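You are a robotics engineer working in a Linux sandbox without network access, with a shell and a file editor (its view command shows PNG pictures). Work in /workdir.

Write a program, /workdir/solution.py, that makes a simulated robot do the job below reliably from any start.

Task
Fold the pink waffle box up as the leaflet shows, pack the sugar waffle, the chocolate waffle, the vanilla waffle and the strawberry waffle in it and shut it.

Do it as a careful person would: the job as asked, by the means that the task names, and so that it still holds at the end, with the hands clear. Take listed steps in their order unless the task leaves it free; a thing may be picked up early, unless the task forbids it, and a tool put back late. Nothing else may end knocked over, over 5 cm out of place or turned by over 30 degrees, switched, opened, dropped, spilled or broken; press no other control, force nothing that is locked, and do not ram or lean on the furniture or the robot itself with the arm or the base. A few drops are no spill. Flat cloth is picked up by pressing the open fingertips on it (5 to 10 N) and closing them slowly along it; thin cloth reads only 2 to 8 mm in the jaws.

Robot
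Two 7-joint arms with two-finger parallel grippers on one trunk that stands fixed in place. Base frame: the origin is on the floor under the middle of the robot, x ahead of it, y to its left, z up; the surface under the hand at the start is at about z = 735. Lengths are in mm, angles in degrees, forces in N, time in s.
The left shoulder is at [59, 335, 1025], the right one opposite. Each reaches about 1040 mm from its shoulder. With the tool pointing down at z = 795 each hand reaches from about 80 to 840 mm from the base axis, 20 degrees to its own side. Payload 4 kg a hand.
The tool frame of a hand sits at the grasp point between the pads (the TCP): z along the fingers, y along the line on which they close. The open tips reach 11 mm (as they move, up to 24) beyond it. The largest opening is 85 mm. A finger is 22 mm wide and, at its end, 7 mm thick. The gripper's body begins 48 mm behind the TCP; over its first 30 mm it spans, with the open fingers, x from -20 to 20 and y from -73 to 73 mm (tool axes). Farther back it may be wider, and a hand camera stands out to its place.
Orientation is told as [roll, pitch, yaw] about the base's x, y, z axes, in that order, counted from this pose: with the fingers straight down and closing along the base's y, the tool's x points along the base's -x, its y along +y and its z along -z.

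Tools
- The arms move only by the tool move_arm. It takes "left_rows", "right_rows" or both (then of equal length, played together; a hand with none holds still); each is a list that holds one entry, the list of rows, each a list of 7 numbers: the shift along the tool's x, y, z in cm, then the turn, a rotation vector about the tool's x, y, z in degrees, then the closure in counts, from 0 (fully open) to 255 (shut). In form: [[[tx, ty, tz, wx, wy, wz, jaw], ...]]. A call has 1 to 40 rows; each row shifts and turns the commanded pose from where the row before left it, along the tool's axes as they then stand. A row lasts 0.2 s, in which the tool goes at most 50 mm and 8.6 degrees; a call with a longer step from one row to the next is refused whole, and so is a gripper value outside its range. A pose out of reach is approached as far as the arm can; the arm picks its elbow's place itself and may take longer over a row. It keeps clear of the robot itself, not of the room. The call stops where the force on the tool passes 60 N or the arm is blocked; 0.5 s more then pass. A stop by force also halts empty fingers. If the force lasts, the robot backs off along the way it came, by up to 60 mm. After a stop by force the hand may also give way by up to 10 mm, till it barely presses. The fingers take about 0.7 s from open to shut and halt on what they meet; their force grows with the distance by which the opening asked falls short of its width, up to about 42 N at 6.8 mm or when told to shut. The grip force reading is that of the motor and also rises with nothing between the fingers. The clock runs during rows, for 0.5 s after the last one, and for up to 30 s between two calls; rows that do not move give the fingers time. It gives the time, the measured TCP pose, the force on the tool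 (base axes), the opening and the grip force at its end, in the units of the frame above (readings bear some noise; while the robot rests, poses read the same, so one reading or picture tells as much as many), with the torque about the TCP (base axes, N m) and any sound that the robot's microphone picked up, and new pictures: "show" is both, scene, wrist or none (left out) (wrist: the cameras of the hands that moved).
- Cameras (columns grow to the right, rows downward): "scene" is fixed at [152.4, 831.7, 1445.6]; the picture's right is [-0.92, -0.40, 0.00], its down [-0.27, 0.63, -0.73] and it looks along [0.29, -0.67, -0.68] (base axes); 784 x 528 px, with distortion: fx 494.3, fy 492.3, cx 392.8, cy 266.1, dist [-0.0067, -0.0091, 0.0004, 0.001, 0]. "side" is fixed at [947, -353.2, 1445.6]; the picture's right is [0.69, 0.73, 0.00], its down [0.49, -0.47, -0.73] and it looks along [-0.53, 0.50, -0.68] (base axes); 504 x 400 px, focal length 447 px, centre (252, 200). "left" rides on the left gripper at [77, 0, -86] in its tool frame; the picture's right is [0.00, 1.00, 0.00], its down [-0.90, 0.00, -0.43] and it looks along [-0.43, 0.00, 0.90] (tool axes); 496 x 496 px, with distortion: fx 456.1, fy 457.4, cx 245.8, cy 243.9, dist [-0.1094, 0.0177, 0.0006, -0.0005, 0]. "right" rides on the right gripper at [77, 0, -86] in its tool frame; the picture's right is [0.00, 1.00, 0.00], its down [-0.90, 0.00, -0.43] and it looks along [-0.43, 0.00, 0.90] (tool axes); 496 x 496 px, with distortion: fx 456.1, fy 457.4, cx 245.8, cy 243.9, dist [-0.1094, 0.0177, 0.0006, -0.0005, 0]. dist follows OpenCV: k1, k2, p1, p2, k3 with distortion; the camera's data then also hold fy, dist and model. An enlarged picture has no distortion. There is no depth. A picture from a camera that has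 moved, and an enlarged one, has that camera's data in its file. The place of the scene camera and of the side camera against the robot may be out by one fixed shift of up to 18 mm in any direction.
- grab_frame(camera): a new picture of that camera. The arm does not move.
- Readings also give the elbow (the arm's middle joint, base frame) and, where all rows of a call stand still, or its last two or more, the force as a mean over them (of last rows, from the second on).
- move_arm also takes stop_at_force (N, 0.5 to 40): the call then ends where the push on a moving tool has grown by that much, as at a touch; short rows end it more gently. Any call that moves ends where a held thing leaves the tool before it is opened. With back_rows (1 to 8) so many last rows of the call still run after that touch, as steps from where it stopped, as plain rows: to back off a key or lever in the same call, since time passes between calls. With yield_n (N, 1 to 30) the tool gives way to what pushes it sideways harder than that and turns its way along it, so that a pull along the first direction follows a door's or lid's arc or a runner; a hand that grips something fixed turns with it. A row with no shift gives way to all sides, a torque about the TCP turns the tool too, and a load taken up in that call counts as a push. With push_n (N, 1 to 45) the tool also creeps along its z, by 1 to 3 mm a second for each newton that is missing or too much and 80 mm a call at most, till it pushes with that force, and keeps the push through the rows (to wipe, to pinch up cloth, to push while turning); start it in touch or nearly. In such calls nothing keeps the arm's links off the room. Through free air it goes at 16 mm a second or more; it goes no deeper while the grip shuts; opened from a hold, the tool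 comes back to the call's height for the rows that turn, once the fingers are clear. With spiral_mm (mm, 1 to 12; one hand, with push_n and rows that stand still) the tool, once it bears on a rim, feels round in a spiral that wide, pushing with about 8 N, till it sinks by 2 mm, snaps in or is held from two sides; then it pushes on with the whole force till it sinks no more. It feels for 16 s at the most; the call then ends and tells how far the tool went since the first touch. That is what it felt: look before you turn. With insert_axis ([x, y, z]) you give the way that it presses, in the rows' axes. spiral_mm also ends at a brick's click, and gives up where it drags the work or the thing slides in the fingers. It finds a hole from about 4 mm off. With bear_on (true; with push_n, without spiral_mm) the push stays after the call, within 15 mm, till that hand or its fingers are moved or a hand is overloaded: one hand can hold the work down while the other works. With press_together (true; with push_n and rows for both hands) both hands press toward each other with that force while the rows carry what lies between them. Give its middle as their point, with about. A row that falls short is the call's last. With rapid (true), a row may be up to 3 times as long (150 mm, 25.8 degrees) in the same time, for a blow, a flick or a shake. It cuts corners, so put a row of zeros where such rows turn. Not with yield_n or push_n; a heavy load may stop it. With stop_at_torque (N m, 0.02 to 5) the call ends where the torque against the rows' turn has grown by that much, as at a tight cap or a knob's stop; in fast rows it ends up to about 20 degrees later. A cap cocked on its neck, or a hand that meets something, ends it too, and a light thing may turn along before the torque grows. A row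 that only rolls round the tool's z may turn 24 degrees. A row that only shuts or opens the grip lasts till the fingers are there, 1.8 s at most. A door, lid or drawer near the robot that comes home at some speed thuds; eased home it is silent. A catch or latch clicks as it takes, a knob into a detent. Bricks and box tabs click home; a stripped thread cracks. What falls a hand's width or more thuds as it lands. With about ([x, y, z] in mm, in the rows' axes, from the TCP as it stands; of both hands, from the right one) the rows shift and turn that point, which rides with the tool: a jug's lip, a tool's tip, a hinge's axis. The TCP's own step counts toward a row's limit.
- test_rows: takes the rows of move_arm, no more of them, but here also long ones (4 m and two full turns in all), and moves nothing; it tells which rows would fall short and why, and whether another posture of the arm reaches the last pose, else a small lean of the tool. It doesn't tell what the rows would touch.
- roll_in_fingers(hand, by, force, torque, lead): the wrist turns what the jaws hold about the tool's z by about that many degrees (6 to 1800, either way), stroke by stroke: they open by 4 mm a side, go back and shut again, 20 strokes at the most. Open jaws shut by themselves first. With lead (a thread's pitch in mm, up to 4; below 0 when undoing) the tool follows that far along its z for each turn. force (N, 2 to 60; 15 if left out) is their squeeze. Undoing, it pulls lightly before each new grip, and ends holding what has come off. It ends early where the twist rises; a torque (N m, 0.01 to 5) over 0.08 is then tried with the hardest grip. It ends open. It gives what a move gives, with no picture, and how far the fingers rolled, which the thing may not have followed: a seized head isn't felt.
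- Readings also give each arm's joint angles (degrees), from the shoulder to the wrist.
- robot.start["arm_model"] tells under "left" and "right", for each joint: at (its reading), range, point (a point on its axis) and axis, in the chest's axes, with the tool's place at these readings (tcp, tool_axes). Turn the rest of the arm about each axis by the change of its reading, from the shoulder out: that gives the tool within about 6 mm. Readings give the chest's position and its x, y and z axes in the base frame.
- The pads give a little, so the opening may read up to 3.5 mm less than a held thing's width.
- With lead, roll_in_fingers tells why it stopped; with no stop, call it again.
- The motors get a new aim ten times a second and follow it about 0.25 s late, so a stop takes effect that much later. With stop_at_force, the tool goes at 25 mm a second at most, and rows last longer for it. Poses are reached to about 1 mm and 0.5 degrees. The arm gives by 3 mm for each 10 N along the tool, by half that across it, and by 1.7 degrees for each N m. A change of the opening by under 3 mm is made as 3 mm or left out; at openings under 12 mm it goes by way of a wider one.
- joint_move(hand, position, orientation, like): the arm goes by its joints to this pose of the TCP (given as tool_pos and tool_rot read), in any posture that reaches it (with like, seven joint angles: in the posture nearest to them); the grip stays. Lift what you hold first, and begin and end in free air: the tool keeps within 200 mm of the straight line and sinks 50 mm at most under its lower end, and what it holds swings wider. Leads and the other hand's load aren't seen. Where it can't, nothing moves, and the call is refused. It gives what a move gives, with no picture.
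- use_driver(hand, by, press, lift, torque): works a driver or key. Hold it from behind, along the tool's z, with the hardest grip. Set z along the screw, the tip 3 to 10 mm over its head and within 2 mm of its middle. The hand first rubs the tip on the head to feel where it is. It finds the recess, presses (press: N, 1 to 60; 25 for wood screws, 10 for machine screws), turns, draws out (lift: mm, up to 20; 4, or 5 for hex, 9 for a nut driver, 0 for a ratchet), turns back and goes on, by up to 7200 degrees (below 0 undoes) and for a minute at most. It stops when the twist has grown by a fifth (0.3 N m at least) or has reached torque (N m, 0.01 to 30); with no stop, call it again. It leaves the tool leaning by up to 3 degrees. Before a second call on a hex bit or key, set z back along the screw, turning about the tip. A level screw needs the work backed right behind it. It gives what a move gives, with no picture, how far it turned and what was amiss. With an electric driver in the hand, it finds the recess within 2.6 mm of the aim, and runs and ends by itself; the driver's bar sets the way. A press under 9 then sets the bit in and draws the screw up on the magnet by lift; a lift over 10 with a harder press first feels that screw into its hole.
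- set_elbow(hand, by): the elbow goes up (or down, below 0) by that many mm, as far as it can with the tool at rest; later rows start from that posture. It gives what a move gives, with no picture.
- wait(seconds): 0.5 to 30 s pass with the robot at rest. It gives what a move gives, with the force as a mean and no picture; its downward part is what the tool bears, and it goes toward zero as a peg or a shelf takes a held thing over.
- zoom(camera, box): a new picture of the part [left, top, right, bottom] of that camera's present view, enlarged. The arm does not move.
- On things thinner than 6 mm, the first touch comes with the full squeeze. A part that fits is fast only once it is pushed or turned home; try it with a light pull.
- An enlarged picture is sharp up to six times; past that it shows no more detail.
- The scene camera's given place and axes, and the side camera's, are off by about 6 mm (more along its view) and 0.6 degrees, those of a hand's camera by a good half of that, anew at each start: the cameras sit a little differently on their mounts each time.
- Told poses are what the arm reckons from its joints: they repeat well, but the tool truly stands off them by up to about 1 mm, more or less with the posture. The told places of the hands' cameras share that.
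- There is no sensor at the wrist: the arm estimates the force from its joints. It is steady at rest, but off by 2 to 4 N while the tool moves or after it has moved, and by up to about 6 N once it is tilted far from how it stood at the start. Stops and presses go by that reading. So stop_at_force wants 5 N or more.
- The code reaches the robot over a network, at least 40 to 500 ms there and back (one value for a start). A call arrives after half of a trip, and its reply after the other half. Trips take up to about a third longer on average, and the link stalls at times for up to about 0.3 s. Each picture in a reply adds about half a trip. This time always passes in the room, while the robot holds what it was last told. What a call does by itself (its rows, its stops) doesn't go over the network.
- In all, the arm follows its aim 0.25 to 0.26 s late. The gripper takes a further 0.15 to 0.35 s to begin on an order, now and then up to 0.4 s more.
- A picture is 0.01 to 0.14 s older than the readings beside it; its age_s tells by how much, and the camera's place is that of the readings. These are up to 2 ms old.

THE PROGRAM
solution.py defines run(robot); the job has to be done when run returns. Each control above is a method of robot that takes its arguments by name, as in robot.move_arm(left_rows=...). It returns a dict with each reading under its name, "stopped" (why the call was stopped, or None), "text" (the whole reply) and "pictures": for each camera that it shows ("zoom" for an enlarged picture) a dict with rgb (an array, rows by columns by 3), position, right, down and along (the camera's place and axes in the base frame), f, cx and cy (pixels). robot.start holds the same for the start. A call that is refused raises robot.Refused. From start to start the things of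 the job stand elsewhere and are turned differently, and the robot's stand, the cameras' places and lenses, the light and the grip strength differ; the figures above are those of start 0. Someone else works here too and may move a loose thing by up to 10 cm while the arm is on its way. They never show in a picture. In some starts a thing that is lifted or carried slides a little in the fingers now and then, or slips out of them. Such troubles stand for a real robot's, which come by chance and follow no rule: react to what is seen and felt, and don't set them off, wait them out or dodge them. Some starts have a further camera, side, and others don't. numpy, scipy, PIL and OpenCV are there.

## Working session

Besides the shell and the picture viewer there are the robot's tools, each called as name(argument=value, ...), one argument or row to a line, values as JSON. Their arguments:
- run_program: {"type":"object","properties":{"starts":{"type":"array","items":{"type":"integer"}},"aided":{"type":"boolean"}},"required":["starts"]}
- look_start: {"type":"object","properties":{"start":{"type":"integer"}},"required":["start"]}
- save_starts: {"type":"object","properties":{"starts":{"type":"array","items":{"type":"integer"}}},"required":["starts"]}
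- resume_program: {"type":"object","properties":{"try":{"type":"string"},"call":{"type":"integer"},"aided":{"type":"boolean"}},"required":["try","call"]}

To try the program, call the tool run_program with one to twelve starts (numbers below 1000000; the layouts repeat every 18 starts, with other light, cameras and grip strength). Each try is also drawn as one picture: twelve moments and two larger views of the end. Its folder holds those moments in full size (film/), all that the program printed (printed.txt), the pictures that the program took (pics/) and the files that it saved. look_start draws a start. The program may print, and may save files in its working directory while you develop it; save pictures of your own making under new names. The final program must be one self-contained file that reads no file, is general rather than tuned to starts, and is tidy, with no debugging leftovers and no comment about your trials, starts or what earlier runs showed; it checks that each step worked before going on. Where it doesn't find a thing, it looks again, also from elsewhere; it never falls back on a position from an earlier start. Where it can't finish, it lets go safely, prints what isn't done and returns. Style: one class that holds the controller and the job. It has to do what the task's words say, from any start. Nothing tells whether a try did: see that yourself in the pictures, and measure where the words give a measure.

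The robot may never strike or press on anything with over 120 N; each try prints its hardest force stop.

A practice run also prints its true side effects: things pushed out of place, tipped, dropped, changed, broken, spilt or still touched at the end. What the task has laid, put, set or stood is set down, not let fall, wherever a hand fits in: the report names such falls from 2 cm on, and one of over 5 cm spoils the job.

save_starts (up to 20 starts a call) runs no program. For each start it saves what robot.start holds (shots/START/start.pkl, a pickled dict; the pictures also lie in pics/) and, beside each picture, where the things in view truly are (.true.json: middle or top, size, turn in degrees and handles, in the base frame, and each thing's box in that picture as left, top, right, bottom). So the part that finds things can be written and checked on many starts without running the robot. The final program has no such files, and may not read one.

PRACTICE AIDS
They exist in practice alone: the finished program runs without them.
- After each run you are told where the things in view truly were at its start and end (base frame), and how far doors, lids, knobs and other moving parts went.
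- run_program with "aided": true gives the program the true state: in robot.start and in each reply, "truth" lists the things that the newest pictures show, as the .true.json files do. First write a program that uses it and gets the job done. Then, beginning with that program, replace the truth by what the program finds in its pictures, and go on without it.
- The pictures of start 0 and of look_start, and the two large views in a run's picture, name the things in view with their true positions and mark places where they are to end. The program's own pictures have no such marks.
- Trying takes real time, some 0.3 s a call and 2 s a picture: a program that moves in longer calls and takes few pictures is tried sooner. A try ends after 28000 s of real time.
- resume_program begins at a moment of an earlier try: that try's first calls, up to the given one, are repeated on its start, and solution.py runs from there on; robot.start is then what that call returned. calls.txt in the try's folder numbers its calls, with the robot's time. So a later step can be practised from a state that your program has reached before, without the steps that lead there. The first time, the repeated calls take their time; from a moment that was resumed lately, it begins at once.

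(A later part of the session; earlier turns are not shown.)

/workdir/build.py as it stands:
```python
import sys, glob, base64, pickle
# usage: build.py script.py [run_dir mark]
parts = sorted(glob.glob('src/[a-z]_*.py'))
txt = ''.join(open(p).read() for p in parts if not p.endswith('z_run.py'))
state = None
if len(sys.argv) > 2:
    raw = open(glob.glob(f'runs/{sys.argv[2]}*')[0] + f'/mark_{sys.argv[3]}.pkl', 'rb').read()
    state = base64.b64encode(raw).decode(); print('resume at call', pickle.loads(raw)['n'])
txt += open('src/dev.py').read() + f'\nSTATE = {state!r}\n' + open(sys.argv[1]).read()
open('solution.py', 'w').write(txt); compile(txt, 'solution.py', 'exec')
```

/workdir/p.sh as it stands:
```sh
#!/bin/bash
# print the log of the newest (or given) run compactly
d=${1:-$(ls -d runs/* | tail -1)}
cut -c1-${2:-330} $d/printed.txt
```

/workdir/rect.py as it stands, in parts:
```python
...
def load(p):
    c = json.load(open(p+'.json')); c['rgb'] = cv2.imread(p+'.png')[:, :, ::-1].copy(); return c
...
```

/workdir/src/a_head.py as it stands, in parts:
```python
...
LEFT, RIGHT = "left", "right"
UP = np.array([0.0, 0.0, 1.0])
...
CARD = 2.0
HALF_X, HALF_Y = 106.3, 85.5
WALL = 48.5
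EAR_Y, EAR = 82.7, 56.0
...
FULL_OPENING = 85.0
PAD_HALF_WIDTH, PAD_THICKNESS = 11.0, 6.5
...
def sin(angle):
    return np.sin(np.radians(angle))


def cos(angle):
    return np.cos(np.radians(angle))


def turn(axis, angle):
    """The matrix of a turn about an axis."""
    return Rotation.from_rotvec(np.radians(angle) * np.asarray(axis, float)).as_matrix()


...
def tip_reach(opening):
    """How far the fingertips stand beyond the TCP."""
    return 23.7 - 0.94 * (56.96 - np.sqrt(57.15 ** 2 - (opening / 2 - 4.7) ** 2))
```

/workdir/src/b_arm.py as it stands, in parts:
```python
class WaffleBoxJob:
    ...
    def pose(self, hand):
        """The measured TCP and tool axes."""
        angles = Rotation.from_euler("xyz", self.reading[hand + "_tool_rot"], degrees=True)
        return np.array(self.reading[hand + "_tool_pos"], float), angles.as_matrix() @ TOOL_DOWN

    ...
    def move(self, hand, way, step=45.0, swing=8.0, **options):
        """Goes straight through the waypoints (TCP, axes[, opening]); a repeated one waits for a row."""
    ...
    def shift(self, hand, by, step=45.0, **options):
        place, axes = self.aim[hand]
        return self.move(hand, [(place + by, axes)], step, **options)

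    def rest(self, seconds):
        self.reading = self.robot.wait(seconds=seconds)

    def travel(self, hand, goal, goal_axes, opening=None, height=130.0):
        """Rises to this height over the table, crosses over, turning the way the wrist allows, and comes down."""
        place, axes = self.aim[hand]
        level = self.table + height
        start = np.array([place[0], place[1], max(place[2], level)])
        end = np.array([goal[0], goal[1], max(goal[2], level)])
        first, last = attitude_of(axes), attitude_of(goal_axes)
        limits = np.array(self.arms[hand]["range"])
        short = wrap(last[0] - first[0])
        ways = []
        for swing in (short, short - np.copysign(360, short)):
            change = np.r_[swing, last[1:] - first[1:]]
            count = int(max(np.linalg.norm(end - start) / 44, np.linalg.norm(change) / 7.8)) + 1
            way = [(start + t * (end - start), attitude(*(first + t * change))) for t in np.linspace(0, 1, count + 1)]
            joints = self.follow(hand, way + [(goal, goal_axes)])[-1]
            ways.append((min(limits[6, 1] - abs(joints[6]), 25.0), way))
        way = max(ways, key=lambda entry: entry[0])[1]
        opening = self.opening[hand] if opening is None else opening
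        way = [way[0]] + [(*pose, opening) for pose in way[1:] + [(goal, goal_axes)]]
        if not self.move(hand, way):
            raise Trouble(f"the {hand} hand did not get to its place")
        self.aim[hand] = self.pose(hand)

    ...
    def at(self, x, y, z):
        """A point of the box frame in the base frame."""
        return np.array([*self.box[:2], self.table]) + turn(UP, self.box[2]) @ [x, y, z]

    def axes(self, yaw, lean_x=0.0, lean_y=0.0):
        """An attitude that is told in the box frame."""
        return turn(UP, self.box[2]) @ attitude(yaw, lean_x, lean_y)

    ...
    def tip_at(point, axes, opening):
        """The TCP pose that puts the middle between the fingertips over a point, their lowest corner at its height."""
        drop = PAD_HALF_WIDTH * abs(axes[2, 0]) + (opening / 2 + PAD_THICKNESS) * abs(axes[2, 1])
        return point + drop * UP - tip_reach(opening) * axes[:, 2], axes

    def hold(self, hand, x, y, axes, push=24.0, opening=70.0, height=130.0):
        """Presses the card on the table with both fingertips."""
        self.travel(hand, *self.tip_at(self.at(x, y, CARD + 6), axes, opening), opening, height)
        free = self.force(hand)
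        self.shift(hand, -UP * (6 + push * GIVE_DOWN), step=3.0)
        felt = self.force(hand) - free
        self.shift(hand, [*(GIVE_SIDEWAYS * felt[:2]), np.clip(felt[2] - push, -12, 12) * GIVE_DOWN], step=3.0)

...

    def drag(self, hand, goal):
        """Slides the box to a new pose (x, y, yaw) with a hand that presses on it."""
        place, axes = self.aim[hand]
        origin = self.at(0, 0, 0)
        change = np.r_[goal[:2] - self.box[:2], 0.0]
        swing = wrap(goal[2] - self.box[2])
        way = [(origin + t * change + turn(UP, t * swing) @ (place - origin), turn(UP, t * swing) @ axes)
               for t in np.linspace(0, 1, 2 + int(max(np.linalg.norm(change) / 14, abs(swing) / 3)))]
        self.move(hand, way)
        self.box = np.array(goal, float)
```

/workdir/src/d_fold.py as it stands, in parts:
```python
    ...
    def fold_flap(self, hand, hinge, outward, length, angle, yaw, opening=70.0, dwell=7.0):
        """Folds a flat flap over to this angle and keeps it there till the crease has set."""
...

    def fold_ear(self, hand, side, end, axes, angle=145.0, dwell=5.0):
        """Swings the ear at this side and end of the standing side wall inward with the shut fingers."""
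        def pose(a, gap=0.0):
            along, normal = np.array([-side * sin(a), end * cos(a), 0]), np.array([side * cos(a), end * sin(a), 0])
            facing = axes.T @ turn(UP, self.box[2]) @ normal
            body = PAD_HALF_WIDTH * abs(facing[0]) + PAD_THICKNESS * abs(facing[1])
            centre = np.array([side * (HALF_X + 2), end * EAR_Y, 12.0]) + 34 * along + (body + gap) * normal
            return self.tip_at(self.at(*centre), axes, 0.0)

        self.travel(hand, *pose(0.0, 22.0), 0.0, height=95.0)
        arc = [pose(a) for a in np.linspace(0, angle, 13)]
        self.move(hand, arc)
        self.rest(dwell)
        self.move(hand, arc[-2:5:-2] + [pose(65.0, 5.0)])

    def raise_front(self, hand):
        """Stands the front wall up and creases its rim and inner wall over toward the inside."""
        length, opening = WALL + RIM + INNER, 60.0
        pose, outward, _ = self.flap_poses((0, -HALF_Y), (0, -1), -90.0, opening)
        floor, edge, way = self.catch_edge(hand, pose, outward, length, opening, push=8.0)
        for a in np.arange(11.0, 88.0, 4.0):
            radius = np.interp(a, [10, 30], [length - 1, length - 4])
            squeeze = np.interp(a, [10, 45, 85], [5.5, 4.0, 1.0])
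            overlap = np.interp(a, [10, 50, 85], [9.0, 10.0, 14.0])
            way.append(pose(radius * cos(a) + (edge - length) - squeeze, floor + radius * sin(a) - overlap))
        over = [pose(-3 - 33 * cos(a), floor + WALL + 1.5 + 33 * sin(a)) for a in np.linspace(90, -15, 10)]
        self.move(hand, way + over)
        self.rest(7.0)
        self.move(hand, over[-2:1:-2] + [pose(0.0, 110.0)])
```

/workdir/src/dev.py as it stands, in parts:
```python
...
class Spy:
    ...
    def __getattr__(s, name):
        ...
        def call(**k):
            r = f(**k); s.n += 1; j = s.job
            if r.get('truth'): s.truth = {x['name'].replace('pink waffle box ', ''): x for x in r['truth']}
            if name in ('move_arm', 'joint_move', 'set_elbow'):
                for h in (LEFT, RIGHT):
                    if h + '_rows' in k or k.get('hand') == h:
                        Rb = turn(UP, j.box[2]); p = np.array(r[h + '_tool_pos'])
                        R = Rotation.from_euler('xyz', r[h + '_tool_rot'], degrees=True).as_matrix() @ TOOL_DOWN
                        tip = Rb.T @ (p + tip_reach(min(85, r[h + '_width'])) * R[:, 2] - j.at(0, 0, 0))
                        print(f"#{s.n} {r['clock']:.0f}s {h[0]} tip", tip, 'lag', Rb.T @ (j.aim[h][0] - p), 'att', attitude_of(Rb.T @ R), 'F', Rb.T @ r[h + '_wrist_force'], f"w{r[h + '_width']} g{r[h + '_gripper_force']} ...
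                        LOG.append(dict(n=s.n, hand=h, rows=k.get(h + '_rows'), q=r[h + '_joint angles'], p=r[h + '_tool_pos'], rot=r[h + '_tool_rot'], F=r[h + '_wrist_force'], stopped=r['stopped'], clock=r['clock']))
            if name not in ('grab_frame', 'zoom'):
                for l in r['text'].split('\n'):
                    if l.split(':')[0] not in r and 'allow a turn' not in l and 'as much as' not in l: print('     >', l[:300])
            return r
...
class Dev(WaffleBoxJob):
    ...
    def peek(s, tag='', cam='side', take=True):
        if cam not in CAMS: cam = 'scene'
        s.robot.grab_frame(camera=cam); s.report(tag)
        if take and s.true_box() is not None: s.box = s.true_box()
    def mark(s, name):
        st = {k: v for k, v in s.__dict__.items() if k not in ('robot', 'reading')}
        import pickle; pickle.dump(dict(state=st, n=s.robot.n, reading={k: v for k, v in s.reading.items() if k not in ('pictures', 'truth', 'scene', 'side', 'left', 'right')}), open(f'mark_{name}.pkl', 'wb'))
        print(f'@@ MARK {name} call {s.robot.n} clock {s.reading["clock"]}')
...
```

```bash
cd /workdir && python3 - <<'E'
import json,glob
t=json.load(open(glob.glob('shots/1/pics/*scene.true.json')[0]))
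t=t if isinstance(t,list) else t.get('things',t)
for x in t: print(json.dumps(x)[:330])
E
python3 - <<'E'
import json,glob
for k in range(18):
    T={}
    for f in glob.glob(f'/workdir/shots/{k}/pics/*.true.json'):
        t=json.load(open(f)); t=t if isinstance(t,list) else t.get('things',t)
        for x in t: T[x['name']]=x
    b=T['pink waffle box']; tr=[v for n,v in T.items() if 'tray' in n][0]; lf=[v for n,v in T.items() if 'leaflet' in n][0]
    print(k,'box',b['centre'][:2],b['yaw'],'tray',tr.get('centre'),tr['yaw'],'leaf',lf.get('centre'),lf['yaw'])
E
```

```text
{"name": "pink waffle box", "centre": [380.0, 149.0, 736.0], "size": [212.0, 171.0, 2.0], "yaw": -6.0, "tilt": 0, "foot_top_z": [735.0, 737.0], "box": [221, 179, 405, 321]}
{"name": "sugar waffle", "centre": [392.0, -152.0, 749.0], "size": [84.0, 55.0, 20.0], "yaw": 135.0, "tilt": 0, "foot_top_z": [739.0, 759.0], "box": [446, 329, 516, 375]}
{"name": "pink waffle box inside", "top": [380.0, 150.0, 737.0], "size": [186.0, 136.0], "yaw": -6.0}
{"name": "chocolate waffle", "centre": [336.0, -204.0, 749.0], "size": [84.0, 55.0, 20.0], "yaw": 130.0, "tilt": 0, "foot_top_z": [739.0, 759.0], "box": [451, 381, 523, 429]}
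{"name": "vanilla waffle", "centre": [470.0, -235.0, 749.0], "size": [84.0, 55.0, 20.0], "yaw": 132.0, "tilt": 0, "foot_top_z": [739.0, 759.0], "box": [532, 327, 604, 372]}
{"name": "strawberry waffle", "centre": [415.0, -287.0, 749.0], "size": [84.0, 55.0, 20.0], "yaw": 136.0, "tilt": 0, "foot_top_z": [739.0, 759.0], "box": [540, 378, 618, 429]}
{"name": "pink waffle box right side", "centre": [510.0, 136.0, 736.0], "moves": "turns", "axis": [-0.1, -0.99, 0.0], "pivot": [485.0, 138.0, 736.0], "now": 0.0, "shut_open": [90.0, 0.0], "box": [333, 166, 427, 238]}
{"name": "waffle box leaflet", "centre": [738.0, 118.0, 868.0], "size": [420.0, 193.0, 265.0], "yaw": -92.0, "tilt": 0, "foot_top_z": [735.0, 1000.0], "box": [351, -2, 647, 227]}
{"name": "pink waffle box right front ear", "centre": [498.0, 24.0, 736.0], "handles": [[491.0, 2.0, 736.0]], "moves": "turns", "axis": [-0.99, 0.1, 0.0], "pivot": [502.0, 53.0, 736.0], "now": -0.0, "shut_open": [90.0, 0.0], "box": [405, 223, 449, 261]}
{"name": "pink waffle box right back ear", "centre": [521.0, 244.0, 736.0], "handles": [[518.0, 265.0, 736.0]], "moves": "turns", "axis": [0.99, -0.1, 0.0], "pivot": [519.0, 218.0, 736.0], "now": 0.0, "shut_open": [90.0, 0.0], "box": [313, 152, 355, 179]}
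{"name": "pink waffle box front wall", "centre": [368.0, 39.0, 736.0], "moves": "turns", "axis": [-0.99, 0.1, 0.0], "pivot": [371.0, 64.0, 736.0], "now": -0.0, "shut_open": [90.0, 0.0], "box": [291, 240, 428, 345]}
{"name": "pink waffle box wall top", "centre": [366.0, 13.0, 736.0], "moves": "turns", "axis": [-0.99, 0.1, 0.0], "pivot": [366.0, 16.0, 736.0], "now": -0.0, "shut_open": [90.0, 0.0], "box": [315, 260, 429, 345]}
{"name": "pink waffle box back wall", "centre": [391.0, 258.0, 736.0], "moves": "turns", "axis": [0.99, -0.1, 0.0], "pivot": [388.0, 234.0, 736.0], "now": -0.0, "shut_open": [90.0, 0.0], "box": [203, 163, 332, 249]}
{"name": "pink waffle box inner wall", "centre": [363.0, -14.0, 736.0], "handles": [[361.0, -30.0, 736.0]], "moves": "turns", "axis": [-0.99, 0.1, 0.0], "pivot": [365.0, 10.0, 736.0], "now": -0.0, "shut_open": [90.0, 0.0], "box": [317, 262, 450, 367]}
{"name": "pink waffle box right lid wing", "centre": [523.0, 354.0, 736.0], "handles": [[538.0, 364.0, 736.0]], "moves": "turns", "axis": [-0.1, -0.99, 0.0], "pivot": [504.0, 353.0, 736.0], "now": 0.0, "shut_open": [90.0, 0.0], "box": [256, 112, 315, 162]}
{"name": "waffle tray", "centre": [403.0, -219.0, 741.0], "size": [170.0, 250.0, 12.0], "yaw": 43.0, "tilt": 0, "foot_top_z": [735.0, 747.0], "box": [426, 319, 639, 446]}Traceback (most recent call last):
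  File "<stdin>", line 7, in <module>
IndexError: list index out of range
```

```bash
cd /workdir && python3 - <<'E'
import json,glob
for k in range(18):
    T={}
    for f in glob.glob(f'/workdir/shots/{k}/pics/*.true.json'):
        t=json.load(open(f)); t=t if isinstance(t,list) else t.get('things',t)
        for x in t: T[x['name']]=x
    b=T['pink waffle box']; tr=T.get('waffle tray',{}); lf=T.get('waffle box leaflet',{})
    print(k,'box',b['centre'][:2],b['yaw'],'tray',tr.get('centre'),tr.get('yaw'),'leaf',lf.get('centre'),lf.get('yaw'), [n for n in T if 'waffle' not in n])
E
python3 - <<'E'
import re
p='/workdir/src/b_arm.py'; s=open(p).read()
a=s.index('    def hold(self'); b=s.index('    def drag(self')
s=s[:a]+'''    def hold(self, hand, x, y, axes, push=28.0, opening=FULL_OPENING, height=130.0):
        """Presses the card on the table with both fingertips, till that hand is moved again."""
        self.travel(hand, *self.tip_at(self.at(x, y, CARD + 4), axes, opening), opening, height)
        self.move(hand, [self.aim[hand]] * 3, push_n=push, bear_on=True)
        self.aim[hand] = self.pose(hand)

    def lift_off(self, hand):
        """Takes a hand that presses straight off the card."""
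        self.shift(hand, 25.0 * UP, step=9.0)
        self.aim[hand] = self.pose(hand)

'''+s[b:]
s=s.replace('''        self.move(hand, way)
        self.box = np.array(goal, float)''','''        self.move(hand, way, push_n=push)
        self.aim[hand] = self.pose(hand)
        self.box = np.array(goal, float)''').replace('def drag(self, hand, goal):','def drag(self, hand, goal, push=20.0):')
open(p,'w').write(s)
p='/workdir/src/dev.py'; s=open(p).read()
s=s.replace("""'q', np.round(r[h + '_joint angles']).astype(int), (""","""'q', np.round(r[h + '_joint angles']).astype(int), 'oF', Rb.T @ r[(LEFT if h == RIGHT else RIGHT) + '_wrist_force'], (""")
open(p,'w').write(s)
E
cat > exp.py <<'E'
def script(j):
    j.peek('start', 'scene')
    goal = np.array([j.box[0] + 20, 200, 0.])
    j.hold(LEFT, 20, 0, j.axes(0), push=20)
    j.drag(LEFT, goal)
    j.lift_off(LEFT)
    j.travel(LEFT, *j.tip_at(j.at(170, 30, 100), j.axes(0), 70))
    j.peek('dragged')
    j.hold(RIGHT, -70, 0, j.axes(0, -15))
    j.peek('held')
    j.fold_flap(LEFT, (HALF_X, 0), (1, 0), WALL, 132, 0)
    j.peek('far wall'); j.mark('far')
    j.lift_off(RIGHT)
    j.travel(RIGHT, *j.tip_at(j.at(-175, -20, 60), j.axes(0), 70), height=60)
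    j.hold(LEFT, 65, -10, j.axes(0, 15), height=80)
    j.peek('held')
    j.fold_flap(RIGHT, (-HALF_X, -10), (-1, 0), WALL, 132, 0)
    j.peek('near wall'); j.mark('near')
E
python3 build.py exp.py
```

```text
0 box [414.0, 246.0] -14.0 tray [472.0, -164.0, 741.0] -130.0 leaf None None []
1 box [380.0, 149.0] -6.0 tray [403.0, -219.0, 741.0] 43.0 leaf [738.0, 118.0, 868.0] -92.0 []
2 box [400.0, 254.0] 9.0 tray [483.0, -174.0, 741.0] 66.0 leaf [783.0, 182.0, 868.0] -90.0 []
3 box [447.0, 351.0] 9.0 tray [395.0, -54.0, 741.0] 82.0 leaf [792.0, 295.0, 868.0] -91.0 []
4 box [415.0, 73.0] -7.0 tray None None leaf None None []
5 box [349.0, 253.0] -7.0 tray [372.0, -182.0, 741.0] -36.0 leaf [739.0, 102.0, 868.0] -87.0 []
6 box [450.0, 194.0] -23.0 tray [534.0, -138.0, 741.0] 20.0 leaf None None []
7 box [417.0, 227.0] 9.0 tray [454.0, -189.0, 741.0] 72.0 leaf [795.0, 197.0, 868.0] -77.0 []
8 box [407.0, 234.0] -18.0 tray [481.0, -153.0, 741.0] -135.0 leaf None None []
9 box [389.0, 276.0] -5.0 tray [419.0, -135.0, 741.0] -117.0 leaf [736.0, 289.0, 868.0] -95.0 []
10 box [434.0, 233.0] 28.0 tray [466.0, -122.0, 741.0] 14.0 leaf None None []
11 box [405.0, 115.0] 18.0 tray None None leaf [731.0, -22.0, 868.0] -93.0 []
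12 box [400.0, 214.0] -14.0 tray [452.0, -168.0, 741.0] -18.0 leaf [794.0, 257.0, 868.0] -83.0 []
13 box [428.0, 208.0] 12.0 tray [461.0, -128.0, 741.0] -158.0 leaf [786.0, 79.0, 868.0] -86.0 []
14 box [424.0, 200.0] -26.0 tray [422.0, -172.0, 741.0] -22.0 leaf None None []
15 box [418.0, 72.0] -7.0 tray [390.0, -299.0, 741.0] 23.0 leaf None None []
16 box [450.0, 180.0] -34.0 tray [478.0, -165.0, 741.0] 101.0 leaf None None []
17 box [367.0, 151.0] -17.0 tray [387.0, -210.0, 741.0] -123.0 leaf [735.0, 184.0, 868.0] -79.0 []
```

run_program(
  starts=[1,8],
  aided=true,
)

```text
start 1: the program ran to its end; ended at 63 s after 29 calls; force stops 0; side effects: waffle box is still touched; picture: runs/015_start1/film.png
truly, at the start (base frame, mm): pink waffle box middle [380.0, 149.0, 736.0], turned -6.0 degrees; sugar waffle middle [392.0, -152.0, 749.0], turned 135.0 degrees; pink waffle box inside top [380.0, 150.0, 737.0], turned -6.0 degrees; chocolate waffle middle [336.0, -204.0, 749.0], turned 130.0 degrees; vanilla waffle middle [470.0, -235.0, 749.0], turned 132.0 degrees; strawberry waffle middle [415.0, -287.0, 749.0], turned 136.0 degrees; pink waffle box right side middle [510.0, 136.0, 736.0], turned to 0.0 degrees (shut 90.0, open 0.0); waffle box leaflet middle [738.0, 118.0, 868.0], turned -92.0 degrees; pink waffle box right front ear middle [498.0, 24.0, 736.0], turned to -0.0 degrees (shut 90.0, open 0.0); pink waffle box right back ear middle [521.0, 244.0, 736.0], turned to 0.0 degrees (shut 90.0, open 0.0); pink waffle box front wall middle [368.0, 39.0, 736.0], turned to -0.0 degrees (shut 90.0, open 0.0); pink waffle box wall top middle [366.0, 13.0, 736.0], turned to -0.0 degrees (shut 90.0, open 0.0); pink waffle box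 back wall middle [391.0, 258.0, 736.0], turned to -0.0 degrees (shut 90.0, open 0.0); pink waffle box inner wall middle [363.0, -14.0, 736.0], turned to -0.0 degrees (shut 90.0, open 0.0); pink waffle box right lid wing middle [523.0, 354.0, 736.0], turned to 0.0 degrees (shut 90.0, open 0.0); waffle tray middle [403.0, -219.0, 741.0], turned 43.0 degrees
truly, at the end (base frame, mm): pink waffle box middle [402.0, 186.0, 736.0], turned -2.0 degrees; sugar waffle middle [392.0, -152.0, 749.0], turned 135.0 degrees; pink waffle box inside top [402.0, 188.0, 737.0], turned -2.0 degrees; chocolate waffle middle [336.0, -204.0, 749.0], turned 130.0 degrees; vanilla waffle middle [470.0, -235.0, 749.0], turned 132.0 degrees; strawberry waffle middle [415.0, -287.0, 749.0], turned 136.0 degrees; pink waffle box right side middle [513.0, 182.0, 760.0], turned to 78.4 degrees (shut 90.0, open 0.0); pink waffle box left side middle [291.0, 190.0, 760.0], turned to 79.5 degrees (shut 90.0, open 0.0); pink waffle box right front ear middle [508.0, 70.0, 760.0], turned to 0.0 degrees (shut 90.0, open 0.0); pink waffle box left front ear middle [287.0, 79.0, 760.0], turned to -0.0 degrees (shut 90.0, open 0.0); pink waffle box front wall middle [398.0, 76.0, 736.0], turned to 0.0 degrees (shut 90.0, open 0.0); pink waffle box right back ear middle [517.0, 292.0, 760.0], turned to 0.1 degrees (shut 90.0, open 0.0); pink waffle box left back ear middle [295.0, 300.0, 760.0], turned to -0.0 degrees (shut 90.0, open 0.0); pink waffle box back wall middle [406.0, 296.0, 736.0], turned to 0.0 degrees (shut 90.0, open 0.0); pink waffle box wall top middle [397.0, 49.0, 736.0], turned to -0.0 degrees (shut 90.0, open 0.0); pink waffle box inner wall middle [396.0, 23.0, 736.0], turned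 to -0.0 degrees (shut 90.0, open 0.0)
truly, parts that move: pink waffle box right side turns from 90 (shut) to 0 (open) degrees: 0 at the start, 0 to 133.7 on the way, 78.4 at the end; pink waffle box right front ear turns from 90 (shut) to 0 (open) degrees: -0 at the start, -0 to -0 on the way, 0 at the end; pink waffle box right back ear turns from 90 (shut) to 0 (open) degrees: 0 at the start, 0 to 0.1 on the way, 0.1 at the end; pink waffle box front wall turns from 90 (shut) to 0 (open) degrees: -0 at the start, -0 to -0 on the way, 0 at the end; pink waffle box wall top turns from 90 (shut) to 0 (open) degrees: -0 at the start, -0 to -0 on the way, -0 at the end; pink waffle box back wall turns from 90 (shut) to 0 (open) degrees: -0 at the start, -0 to -0 on the way, 0 at the end; pink waffle box inner wall turns from 90 (shut) to 0 (open) degrees: -0 at the start, -0 to -0 on the way, -0 at the end; pink waffle box right lid wing turns from 90 (shut) to 0 (open) degrees: 0 at the start, 0 to 0 on the way, 0 at the end
1 -0.   0.3] w70.3 g0.2 q [  1  53 -26  87  29  46 141] oF [-6.2 -5.3 27.1] 
#12 17s l tip [175.8   0.3   0.7] lag [-0.  -0.3 -5.6] att [4.1 0.1 0.5] F [-0.8 -0.8  1.3] w70.3 g0.2 q [  1  54 -26  86  29  46 140] oF [-6.1 -5.  27.2] touch
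#13 19s l tip [167.5   0.3   1.6] lag [-5.3 -0.3 -1.4] att [ 3.1 -0.6  0.6] F [ 8.2 -1.3 -0.6] w70.0 g0.0 q [  1  53 -26  89  30  44 140] oF [-6.5 -5.5 27.4] 
#14 26s l tip [92.6  1.1 29.3] lag [-1.1 -1.1 -0.5] att [-0.1 -0.2  0.1] F [1.8 0.2 1.1] w70.3 g0.9 q [  0  44 -28 103  31  40 137] oF [-6.3 -4.7 27.1] 
#16 35s l tip [135.3   0.9  60.3] lag [ 0.  -1.   0.5] att [-0.   0.   0.2] F [-1.8 -0.3 -0.7] w70.3 g0.0 q [ -2  45 -31  94  28  49 142] oF [-5.8 -3.6 26.3] 
== far wall #17 box [399.6 187.4  -2.4] est-true [-0.4 -0.8 -0. ] tilt 0 {'right side': 78.4}
@@ MARK far call 17 clock 34.9
#18 36s r tip [-65.9  -1.6  14. ] lag [-3.6  2.3 16. ] att [  0.1 -14.8  -0. ] F [ 0.9  0.4 -2.5] w85.2 g0.1 q [ 47  62 -44  81  63  61  66] oF [-1.3 -0.5 -0.6] 
#19 38s r tip [-174.9  -18.9   65.2] lag [-0.1 -1.1  0.1] att [-0.  -0.1 -0.2] F [1.6 1.2 0.7] w85.2 g0.0 q [ 44  57 -54  86  50  63  69] oF [-1.2 -0.4 -0.6] 
#20 40s l tip [65.  -9.7  7.3] lag [-0.  -0.4  1.5] att [-0.2 15.   0.3] F [-1.6 -0.8 -0.8] w85.2 g0.0 q [ -1  54 -32  92  25  56 143] oF [1.2 1.3 0.8] 
#21 41s l tip [65.1 -9.3  4.4] lag [ 0.1 -0.3  2.9] att [-0.  13.9  0.1] F [-0.6  1.5 26.2] w85.6 g1.4 q [ -1  54 -32  93  25  54 142] oF [1.3 1.2 0.8] 
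== held #22 box [400.8 187.2  -2.2] est-true [-1.2  0.2 -0.1] tilt 0 {'right side': 78.4}
#23 43s r tip [-175.3  -10.1    5.3] lag [-0.5  0.  -0.2] att [ 3.5 -0.2 -0.4] F [-0.4 -0.1  0.1] w70.3 g0.0 q [ 45  63 -52  86  55  59  70] oF [-1.4  1.3 28.3] 
#24 45s r tip [-176.  -10.    1.] lag [ 0.2 -0.1 -5.9] att [ 3.5 -0.2 -0.3] F [0.6 0.5 1.8] w70.3 g0.5 q [ 46  63 -51  86  55  58  70] oF [-1.3  1.4 28.3] touch
#25 47s r tip [-168.6  -10.2    1.3] lag [ 6.4  0.2 -0.7] att [ 3.7  0.7 -0.6] F [-9.8 -0.1  2.5] w70.3 g0.4 q [ 44  63 -52  85  54  58  72] oF [-1.   1.3 28.1] 
#26 53s r tip [-91.5 -10.1  28.8] lag [0.  0.1 0.3] att [ 0.3  0.2 -0.1] F [-2.8  0.5  1.5] w70.3 g0.5 q [ 39  63 -52  78  51  64  80] oF [ 0.1  1.1 28. ] 
#28 62s r tip [-134.9  -10.3   61.1] lag [-0.4  0.3  0. ] att [ 0.4  0.1 -0.2] F [-0.2 -0.3 -0.7] w70.3 g0.0 q [ 41  59 -54  80  50  66  76] oF [ 0.3  1.  28. ] 
== near wall #29 box [401.6 186.2  -2.2] est-true [-0.8  1.  -0. ] tilt 0 {'right side': 78.4, 'left side': 79.5}
@@ MARK near call 29 clock 62.5

start 8: the program ran to its end; ended at 25 s after 9 calls; force stops 0; side effects: none; picture: runs/015_start8/film.png
truly, at the start (base frame, mm): pink waffle box middle [407.0, 234.0, 736.0], turned -18.0 degrees; sugar waffle middle [494.0, -220.0, 749.0], turned -43.0 degrees; pink waffle box inside top [408.0, 236.0, 737.0], turned -18.0 degrees; chocolate waffle middle [548.0, -166.0, 749.0], turned -48.0 degrees; vanilla waffle middle [413.0, -140.0, 749.0], turned -46.0 degrees; strawberry waffle middle [467.0, -85.0, 749.0], turned -42.0 degrees; waffle tray middle [481.0, -153.0, 741.0], turned -135.0 degrees; pink waffle box front wall middle [373.0, 130.0, 736.0], turned to -0.0 degrees (shut 90.0, open 0.0); pink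 waffle box right front ear middle [496.0, 87.0, 736.0], turned to -0.0 degrees (shut 90.0, open 0.0); pink waffle box wall top middle [364.0, 104.0, 736.0], turned to -0.0 degrees (shut 90.0, open 0.0); pink waffle box inner wall middle [356.0, 79.0, 736.0], turned to -0.0 degrees (shut 90.0, open 0.0); pink waffle box right side middle [531.0, 193.0, 736.0], turned to 0.0 degrees (shut 90.0, open 0.0); pink waffle box left front ear middle [248.0, 169.0, 736.0], turned to -0.0 degrees (shut 90.0, open 0.0); pink waffle box back wall middle [442.0, 339.0, 736.0], turned to -0.0 degrees (shut 90.0, open 0.0); pink waffle box right back ear middle [565.0, 297.0, 736.0], turned to 0.0 degrees (shut 90.0, open 0.0); pink waffle box left side middle [283.0, 275.0, 736.0], turned to 0.0 degrees (shut 90.0, open 0.0)
truly, at the end (base frame, mm): pink waffle box middle [417.0, 216.0, 736.0], turned -15.0 degrees; sugar waffle middle [494.0, -220.0, 749.0], turned -43.0 degrees; pink waffle box inside top [417.0, 217.0, 738.0], turned -15.0 degrees; chocolate waffle middle [548.0, -166.0, 749.0], turned -48.0 degrees; vanilla waffle middle [413.0, -140.0, 749.0], turned -46.0 degrees; strawberry waffle middle [467.0, -85.0, 749.0], turned -42.0 degrees; pink waffle box right back ear middle [571.0, 287.0, 736.0], turned to 0.0 degrees (shut 90.0, open 0.0); pink waffle box right side middle [543.0, 181.0, 736.0], turned to 0.0 degrees (shut 90.0, open 0.0); pink waffle box inner wall middle [374.0, 58.0, 736.0], turned to 0.0 degrees (shut 90.0, open 0.0); pink waffle box wall top middle [381.0, 83.0, 736.0], turned to 0.0 degrees (shut 90.0, open 0.0); pink waffle box front wall middle [388.0, 109.0, 736.0], turned to 0.1 degrees (shut 90.0, open 0.0); pink waffle box right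 lid wing middle [591.0, 395.0, 736.0], turned to 0.0 degrees (shut 90.0, open 0.0); pink waffle box right front ear middle [514.0, 74.0, 736.0], turned to 0.0 degrees (shut 90.0, open 0.0); pink waffle box back wall middle [446.0, 322.0, 736.0], turned to -0.0 degrees (shut 90.0, open 0.0); waffle box leaflet middle [787.0, 79.0, 868.0], turned -96.0 degrees; pink waffle box left front ear middle [262.0, 142.0, 736.0], turned to 0.0 degrees (shut 90.0, open 0.0)
truly, parts that move: pink waffle box front wall turns from 90 (shut) to 0 (open) degrees: -0 at the start, -0 to 0.1 on the way, 0.1 at the end; pink waffle box right front ear turns from 90 (shut) to 0 (open) degrees: -0 at the start, -0 to -0 on the way, 0 at the end; pink waffle box wall top turns from 90 (shut) to 0 (open) degrees: -0 at the start, -0 to -0 on the way, 0 at the end; pink waffle box inner wall turns from 90 (shut) to 0 (open) degrees: -0 at the start, -0 to -0 on the way, 0 at the end; pink waffle box right side turns from 90 (shut) to 0 (open) degrees: 0 at the start, 0 to 0 on the way, 0 at the end; pink waffle box left front ear turns from 90 (shut) to 0 (open) degrees: -0 at the start, -0 to -0 on the way, 0 at the end; pink waffle box back wall turns from 90 (shut) to 0 (open) degrees: -0 at the start, -0 to -0 on the way, -0 at the end; pink waffle box right back ear turns from 90 (shut) to 0 (open) degrees: 0 at the start, 0 to 0 on the way, 0 at the end
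== start #1 box [407.2 234.  -18.1] est-true [-407.2 -234.    18.1] tilt 0 {}
#2 9s l tip [ 23.6  -9.  144.3] lag [  -3.6    9.  -138.3] att [-38.5  -0.1   0.1] F [0.6 0.5 0.8] w85.3 g0.0 q [  40   23   31  113  -16   48 -124] oF [-0.9  1.5 -0.3] 
#3 12s l tip [19.6 -0.3  7.6] lag [ 0.4  0.3 -1.6] att [ 0.4  0.1 -0.1] F [ 1.   0.6 -0.1] w85.3 g0.1 q [  35   41   28  120  -39   28 -140] oF [-1.3  1.3  0.3] 
#4 14s l tip [19.3 -0.2  2.3] lag [ 0.3 -0.1  5.3] att [ 0.3 -0.1 -0. ] F [-4.1 -0.5 20.9] w85.7 g0.2 q [  34   41   26  120  -40   27 -139] oF [-1.6  1.3  0.1] 
#5 16s l tip [ 47.9 -15.8   1.3] lag [ 0.1 -4.3  1. ] att [18.5  0.3 -1.1] F [-6.6  7.6 18.7] w86.7 g1.4 q [  42   45   34  115  -44   34 -158] oF [-1.6  1.3  0.1] 
#6 18s l tip [19.7  0.6 19. ] lag [0.9 3.3 7.3] att [ 0.3 -0.1 -0. ] F [ 0.8  0.8 -1.2] w85.3 g0.1 q [  43   43   36  115  -42   36 -159] oF [-1.1  1.9  0.6] 
#7 20s l tip [170.2  29.2 104.4] lag [-0.3  0.8  0.9] att [0.1 0.3 0. ] F [1.1 0.1 0. ] w85.3 g0.0 q [  36   50   48   82  -38   66 -162] oF [0.1 2.1 0.4] 
== dragged #8 box [416.8 215.6 -15. ] est-true [ 10.4 -15.6  15. ] tilt 0 {}
#9 24s r tip [  42.  -165.   166.5] lag [-112.9  165.  -157.9] att [  5.  -10.    0.2] F [-0.8  1.   2.2] w85.3 g0.0 q [ 24  42 -49  88  44  67  86] oF [0.9 0.1 0.2] 
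TROUBLE the right hand did not get to its place
```

```bash
cd /workdir && ./p.sh runs/015_start1 240 | head -12; cat runs/015_start8/calls.txt; tail -5 runs/015_start8/printed.txt; python3 -c "
import json; L=json.load(open('runs/015_start8/log.json')); print(L[0]['stopped'], len(L[0]['rows'][0])); print(L[-1]['stopped'], len(L[-1]['rows'][0]))"; ls -la --time-style=full-iso runs/015_start*/film.png
```

```text
== start #1 box [379.6 148.9  -5.8] est-true [-379.6 -148.9    5.8] tilt 0 {}
#2 2s l tip [19.2 -0.3  5.6] lag [0.7 0.3 0.4] att [ 0.2  0.1 -0.1] F [-0.2  0.3  0. ] w85.2 g0.1 q [ 14  42 -21 118  32  26 127] oF [ 0.3 -0.2 -0.7] 
#3 4s l tip [19.7  0.1  2.3] lag [-0.4 -0.3  3.3] att [ 0.2 -0.2 -0.1] F [-5.   1.1 20.8] w85.6 g1.0 q [ 14  42 -20 118  33  25 126] oF [ 0.3 -0.1 -0.8] 
#4 5s l tip [35.1 49.1  1.4] lag [-0.8  5.5  0.9] att [ 5.1 -0.3  1.2] F [-3.  -6.5 17.9] w86.8 g3.2 q [  5  42 -21 119  33  24 130] oF [ 0.2 -0.1 -0.9] 
#5 6s l tip [19.6 -0.2 11.2] lag [ 0.3 -5.3 15.2] att [ 0.1 -0.1 -0. ] F [-0.6 -0.3 -0.1] w85.2 g0.1 q [  4  41 -22 118  32  26 129] oF [ 0.3 -0.2 -0.6] stopped in row 3 (left hand): the held thing left the tool; the comman
#6 8s l tip [170.   29.8 105.2] lag [-0.   0.2  0.1] att [0.1 0.2 0. ] F [-0.9  0.1  0.6] w85.2 g0.2 q [ -6  44 -30  86  24  57 150] oF [ 0.1  0.4 -0.5] 
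== dragged #7 box [399.  186.4  -2.5] est-true [ 0.6 13.6  2.5] tilt 0 {}
#8 12s r tip [-69.8  -0.2   8.7] lag [-0.2  0.1  0.1] att [ -0.  -15.    0.1] F [-0.1  1.1  0.5] w85.2 g0.1 q [ 48  62 -44  82  64  61  65] oF [-0.3  0.8  0.8] 
#9 14s r tip [-68.9   1.5   5. ] lag [-0.9 -1.6  3.7] att [  0.2 -14.8   0.2] F [-5.5 -4.7 21.6] w86.0 g1.9 q [ 48  63 -44  81  64  61  66] oF [-0.3  0.8  0.7] 
== held #10 box [399.2 186.6  -2.4] est-true [-0.2 -0.2 -0.1] tilt 0 {}
#11 16s l tip [174.8  -0.7   5.1] lag [1.  0.8 0. ] att [ 3.5 -0.2  0.5] F [-0.1 -0.   0.3] w70.3 g0.2 q [  1  53 -26  87  29  46 141] oF [-6.2 -5.3 27.1] 
#12 17s l tip [175.8   0.3   0.7] lag [-0.  -0.3 -5.6] att [4.1 0.1 0.5] F [-0.8 -0.8  1.3] w70.3 g0.2 q [  1  54 -26  86  29  46 140] oF [-6.1 -5.  27.2] touch
1 0.3 s grab_frame
2 9.4 s move_arm
3 12.1 s move_arm
4 13.6 s move_arm
5 16.1 s move_arm
6 17.7 s move_arm
7 20.4 s move_arm
8 20.9 s grab_frame
9 24.4 s move_arm
#6 18s l tip [19.7  0.6 19. ] lag [0.9 3.3 7.3] att [ 0.3 -0.1 -0. ] F [ 0.8  0.8 -1.2] w85.3 g0.1 q [  43   43   36  115  -42   36 -159] oF [-1.1  1.9  0.6] 
#7 20s l tip [170.2  29.2 104.4] lag [-0.3  0.8  0.9] att [0.1 0.3 0. ] F [1.1 0.1 0. ] w85.3 g0.0 q [  36   50   48   82  -38   66 -162] oF [0.1 2.1 0.4] 
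== dragged #8 box [416.8 215.6 -15. ] est-true [ 10.4 -15.6  15. ] tilt 0 {}
#9 24s r tip [  42.  -165.   166.5] lag [-112.9  165.  -157.9] att [  5.  -10.    0.2] F [-0.8  1.   2.2] w85.3 g0.0 q [ 24  42 -49  88  44  67  86] oF [0.9 0.1 0.2] 
TROUBLE the right hand did not get to its place
None 40
None 18
-rw-r--r-- 1 agent agent 1383613 1970-01-01 00:00:00.000000000 +0000 runs/015_start1/film.png
-rw-r--r-- 1 agent agent 1091401 1970-01-01 00:00:00.000000000 +0000 runs/015_start8/film.png
```

View /workdir/runs/015_start8/film.png

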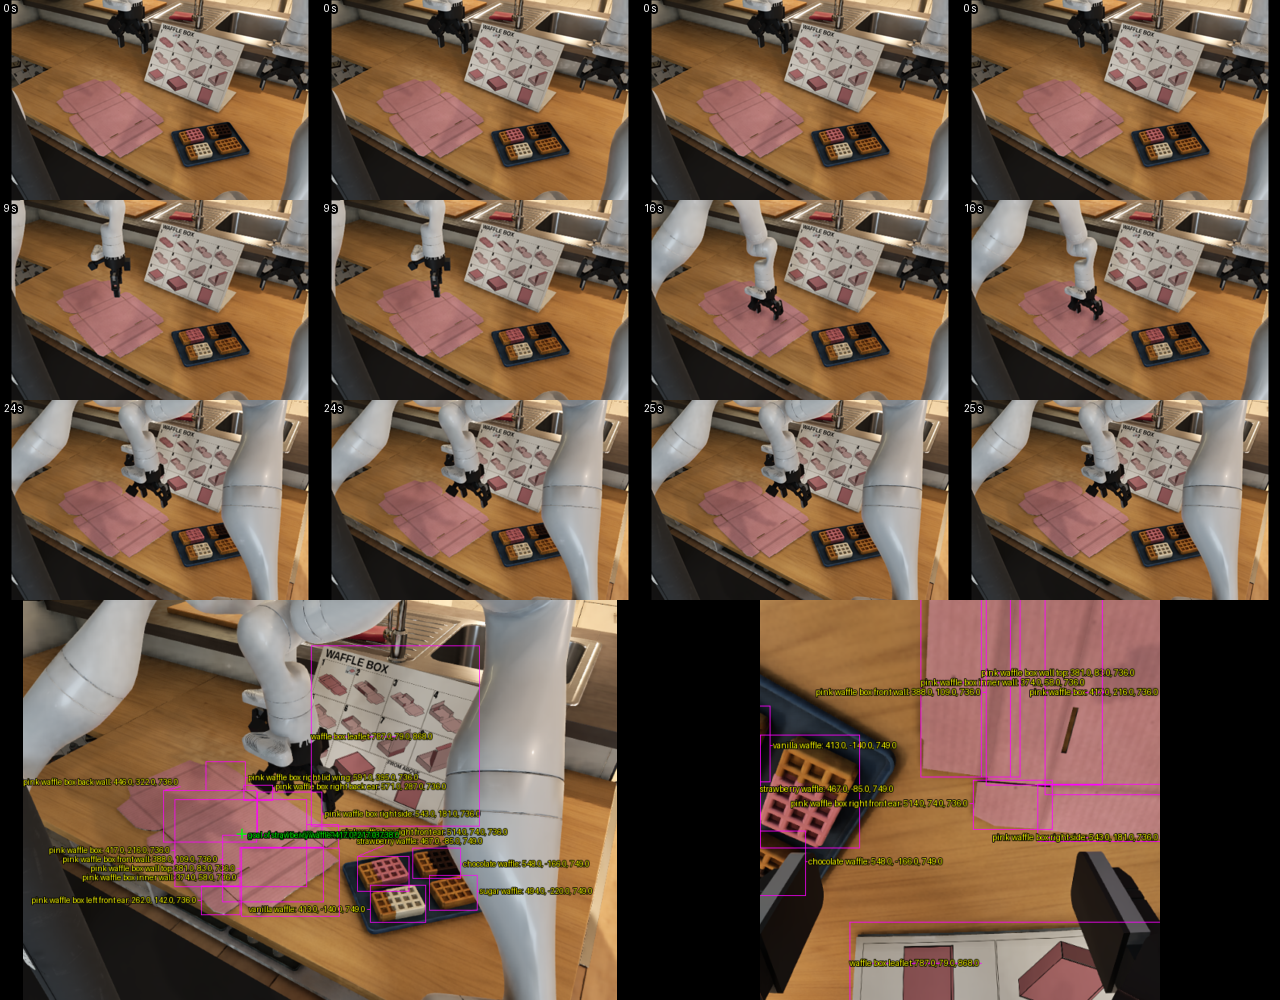

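```bash
cd /workdir && python3 - <<'E'
p='/workdir/src/dev.py'; s=open(p).read()
s=s.replace("""and 'allow a turn' not in l and 'as much as' not in l: print('     >', l[:300])""","""and ('allow a turn' not in l or 'out of reach' in l) and 'as much as' not in l or 'out of reach' in l: print('     >', l[:500])""")
s=s.replace("""'oF', Rb.T @ r[(LEFT if h == RIGHT else RIGHT) + '_wrist_force'], (""","""(""")
open(p,'w').write(s)
p='/workdir/src/d_fold.py'; s=open(p).read()
a=s.index('    def fold_ear('); b=s.index('    def raise_front(')
s=s[:a]+'''    def fold_ear(self, hand, side, end, axes, angle=148.0, dwell=6.0):
        """Swings the ear at this side and end of the standing side wall inward with the shut fingers."""
        def pose(a, gap=0.0):
            along, normal = np.array([-side * sin(a), end * cos(a), 0]), np.array([side * cos(a), end * sin(a), 0])
            facing = axes.T @ turn(UP, self.box[2]) @ normal
            body = PAD_HALF_WIDTH * abs(facing[0]) + PAD_THICKNESS * abs(facing[1])
            middle = np.array([side * (HALF_X + 3), end * EAR_Y, 25.0]) + 36 * along + (body + gap) * normal
            return self.at(*middle) + (13.0 - tip_reach(0.0)) * axes[:, 2], axes

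        self.travel(hand, *pose(0.0, 22.0), 0.0, height=95.0)
        arc = [pose(a) for a in np.linspace(0, angle, 13)]
        self.move(hand, arc)
        self.rest(dwell)
        self.move(hand, arc[-2:5:-2] + [pose(65.0, 5.0)])

'''+s[b:]
open(p,'w').write(s)
E
cat > exp.py <<'E'
def script(j):
    j.fold_ear(RIGHT, -1, -1, j.axes(0, -5))
    j.peek('near front')
    j.fold_ear(RIGHT, -1, 1, j.axes(0, -5, -10))
    j.peek('near back')
    j.travel(RIGHT, *j.tip_at(j.at(-150, -20, 80), j.axes(0, -15), 70), height=80)
    j.lift_off(LEFT)
    j.travel(LEFT, *j.tip_at(j.at(140, -20, 80), j.axes(0), 0), 0, height=80)
    j.hold(RIGHT, -60, 0, j.axes(0, -15), push=20, height=80)
    j.fold_ear(LEFT, 1, -1, j.axes(0, 5))
    j.fold_ear(LEFT, 1, 1, j.axes(0, 5))
    j.peek('ears'); j.peek('ears', 'scene'); j.mark('ears')
E
python3 build.py exp.py 015_start1 near
```

```text
resume at call 29
```

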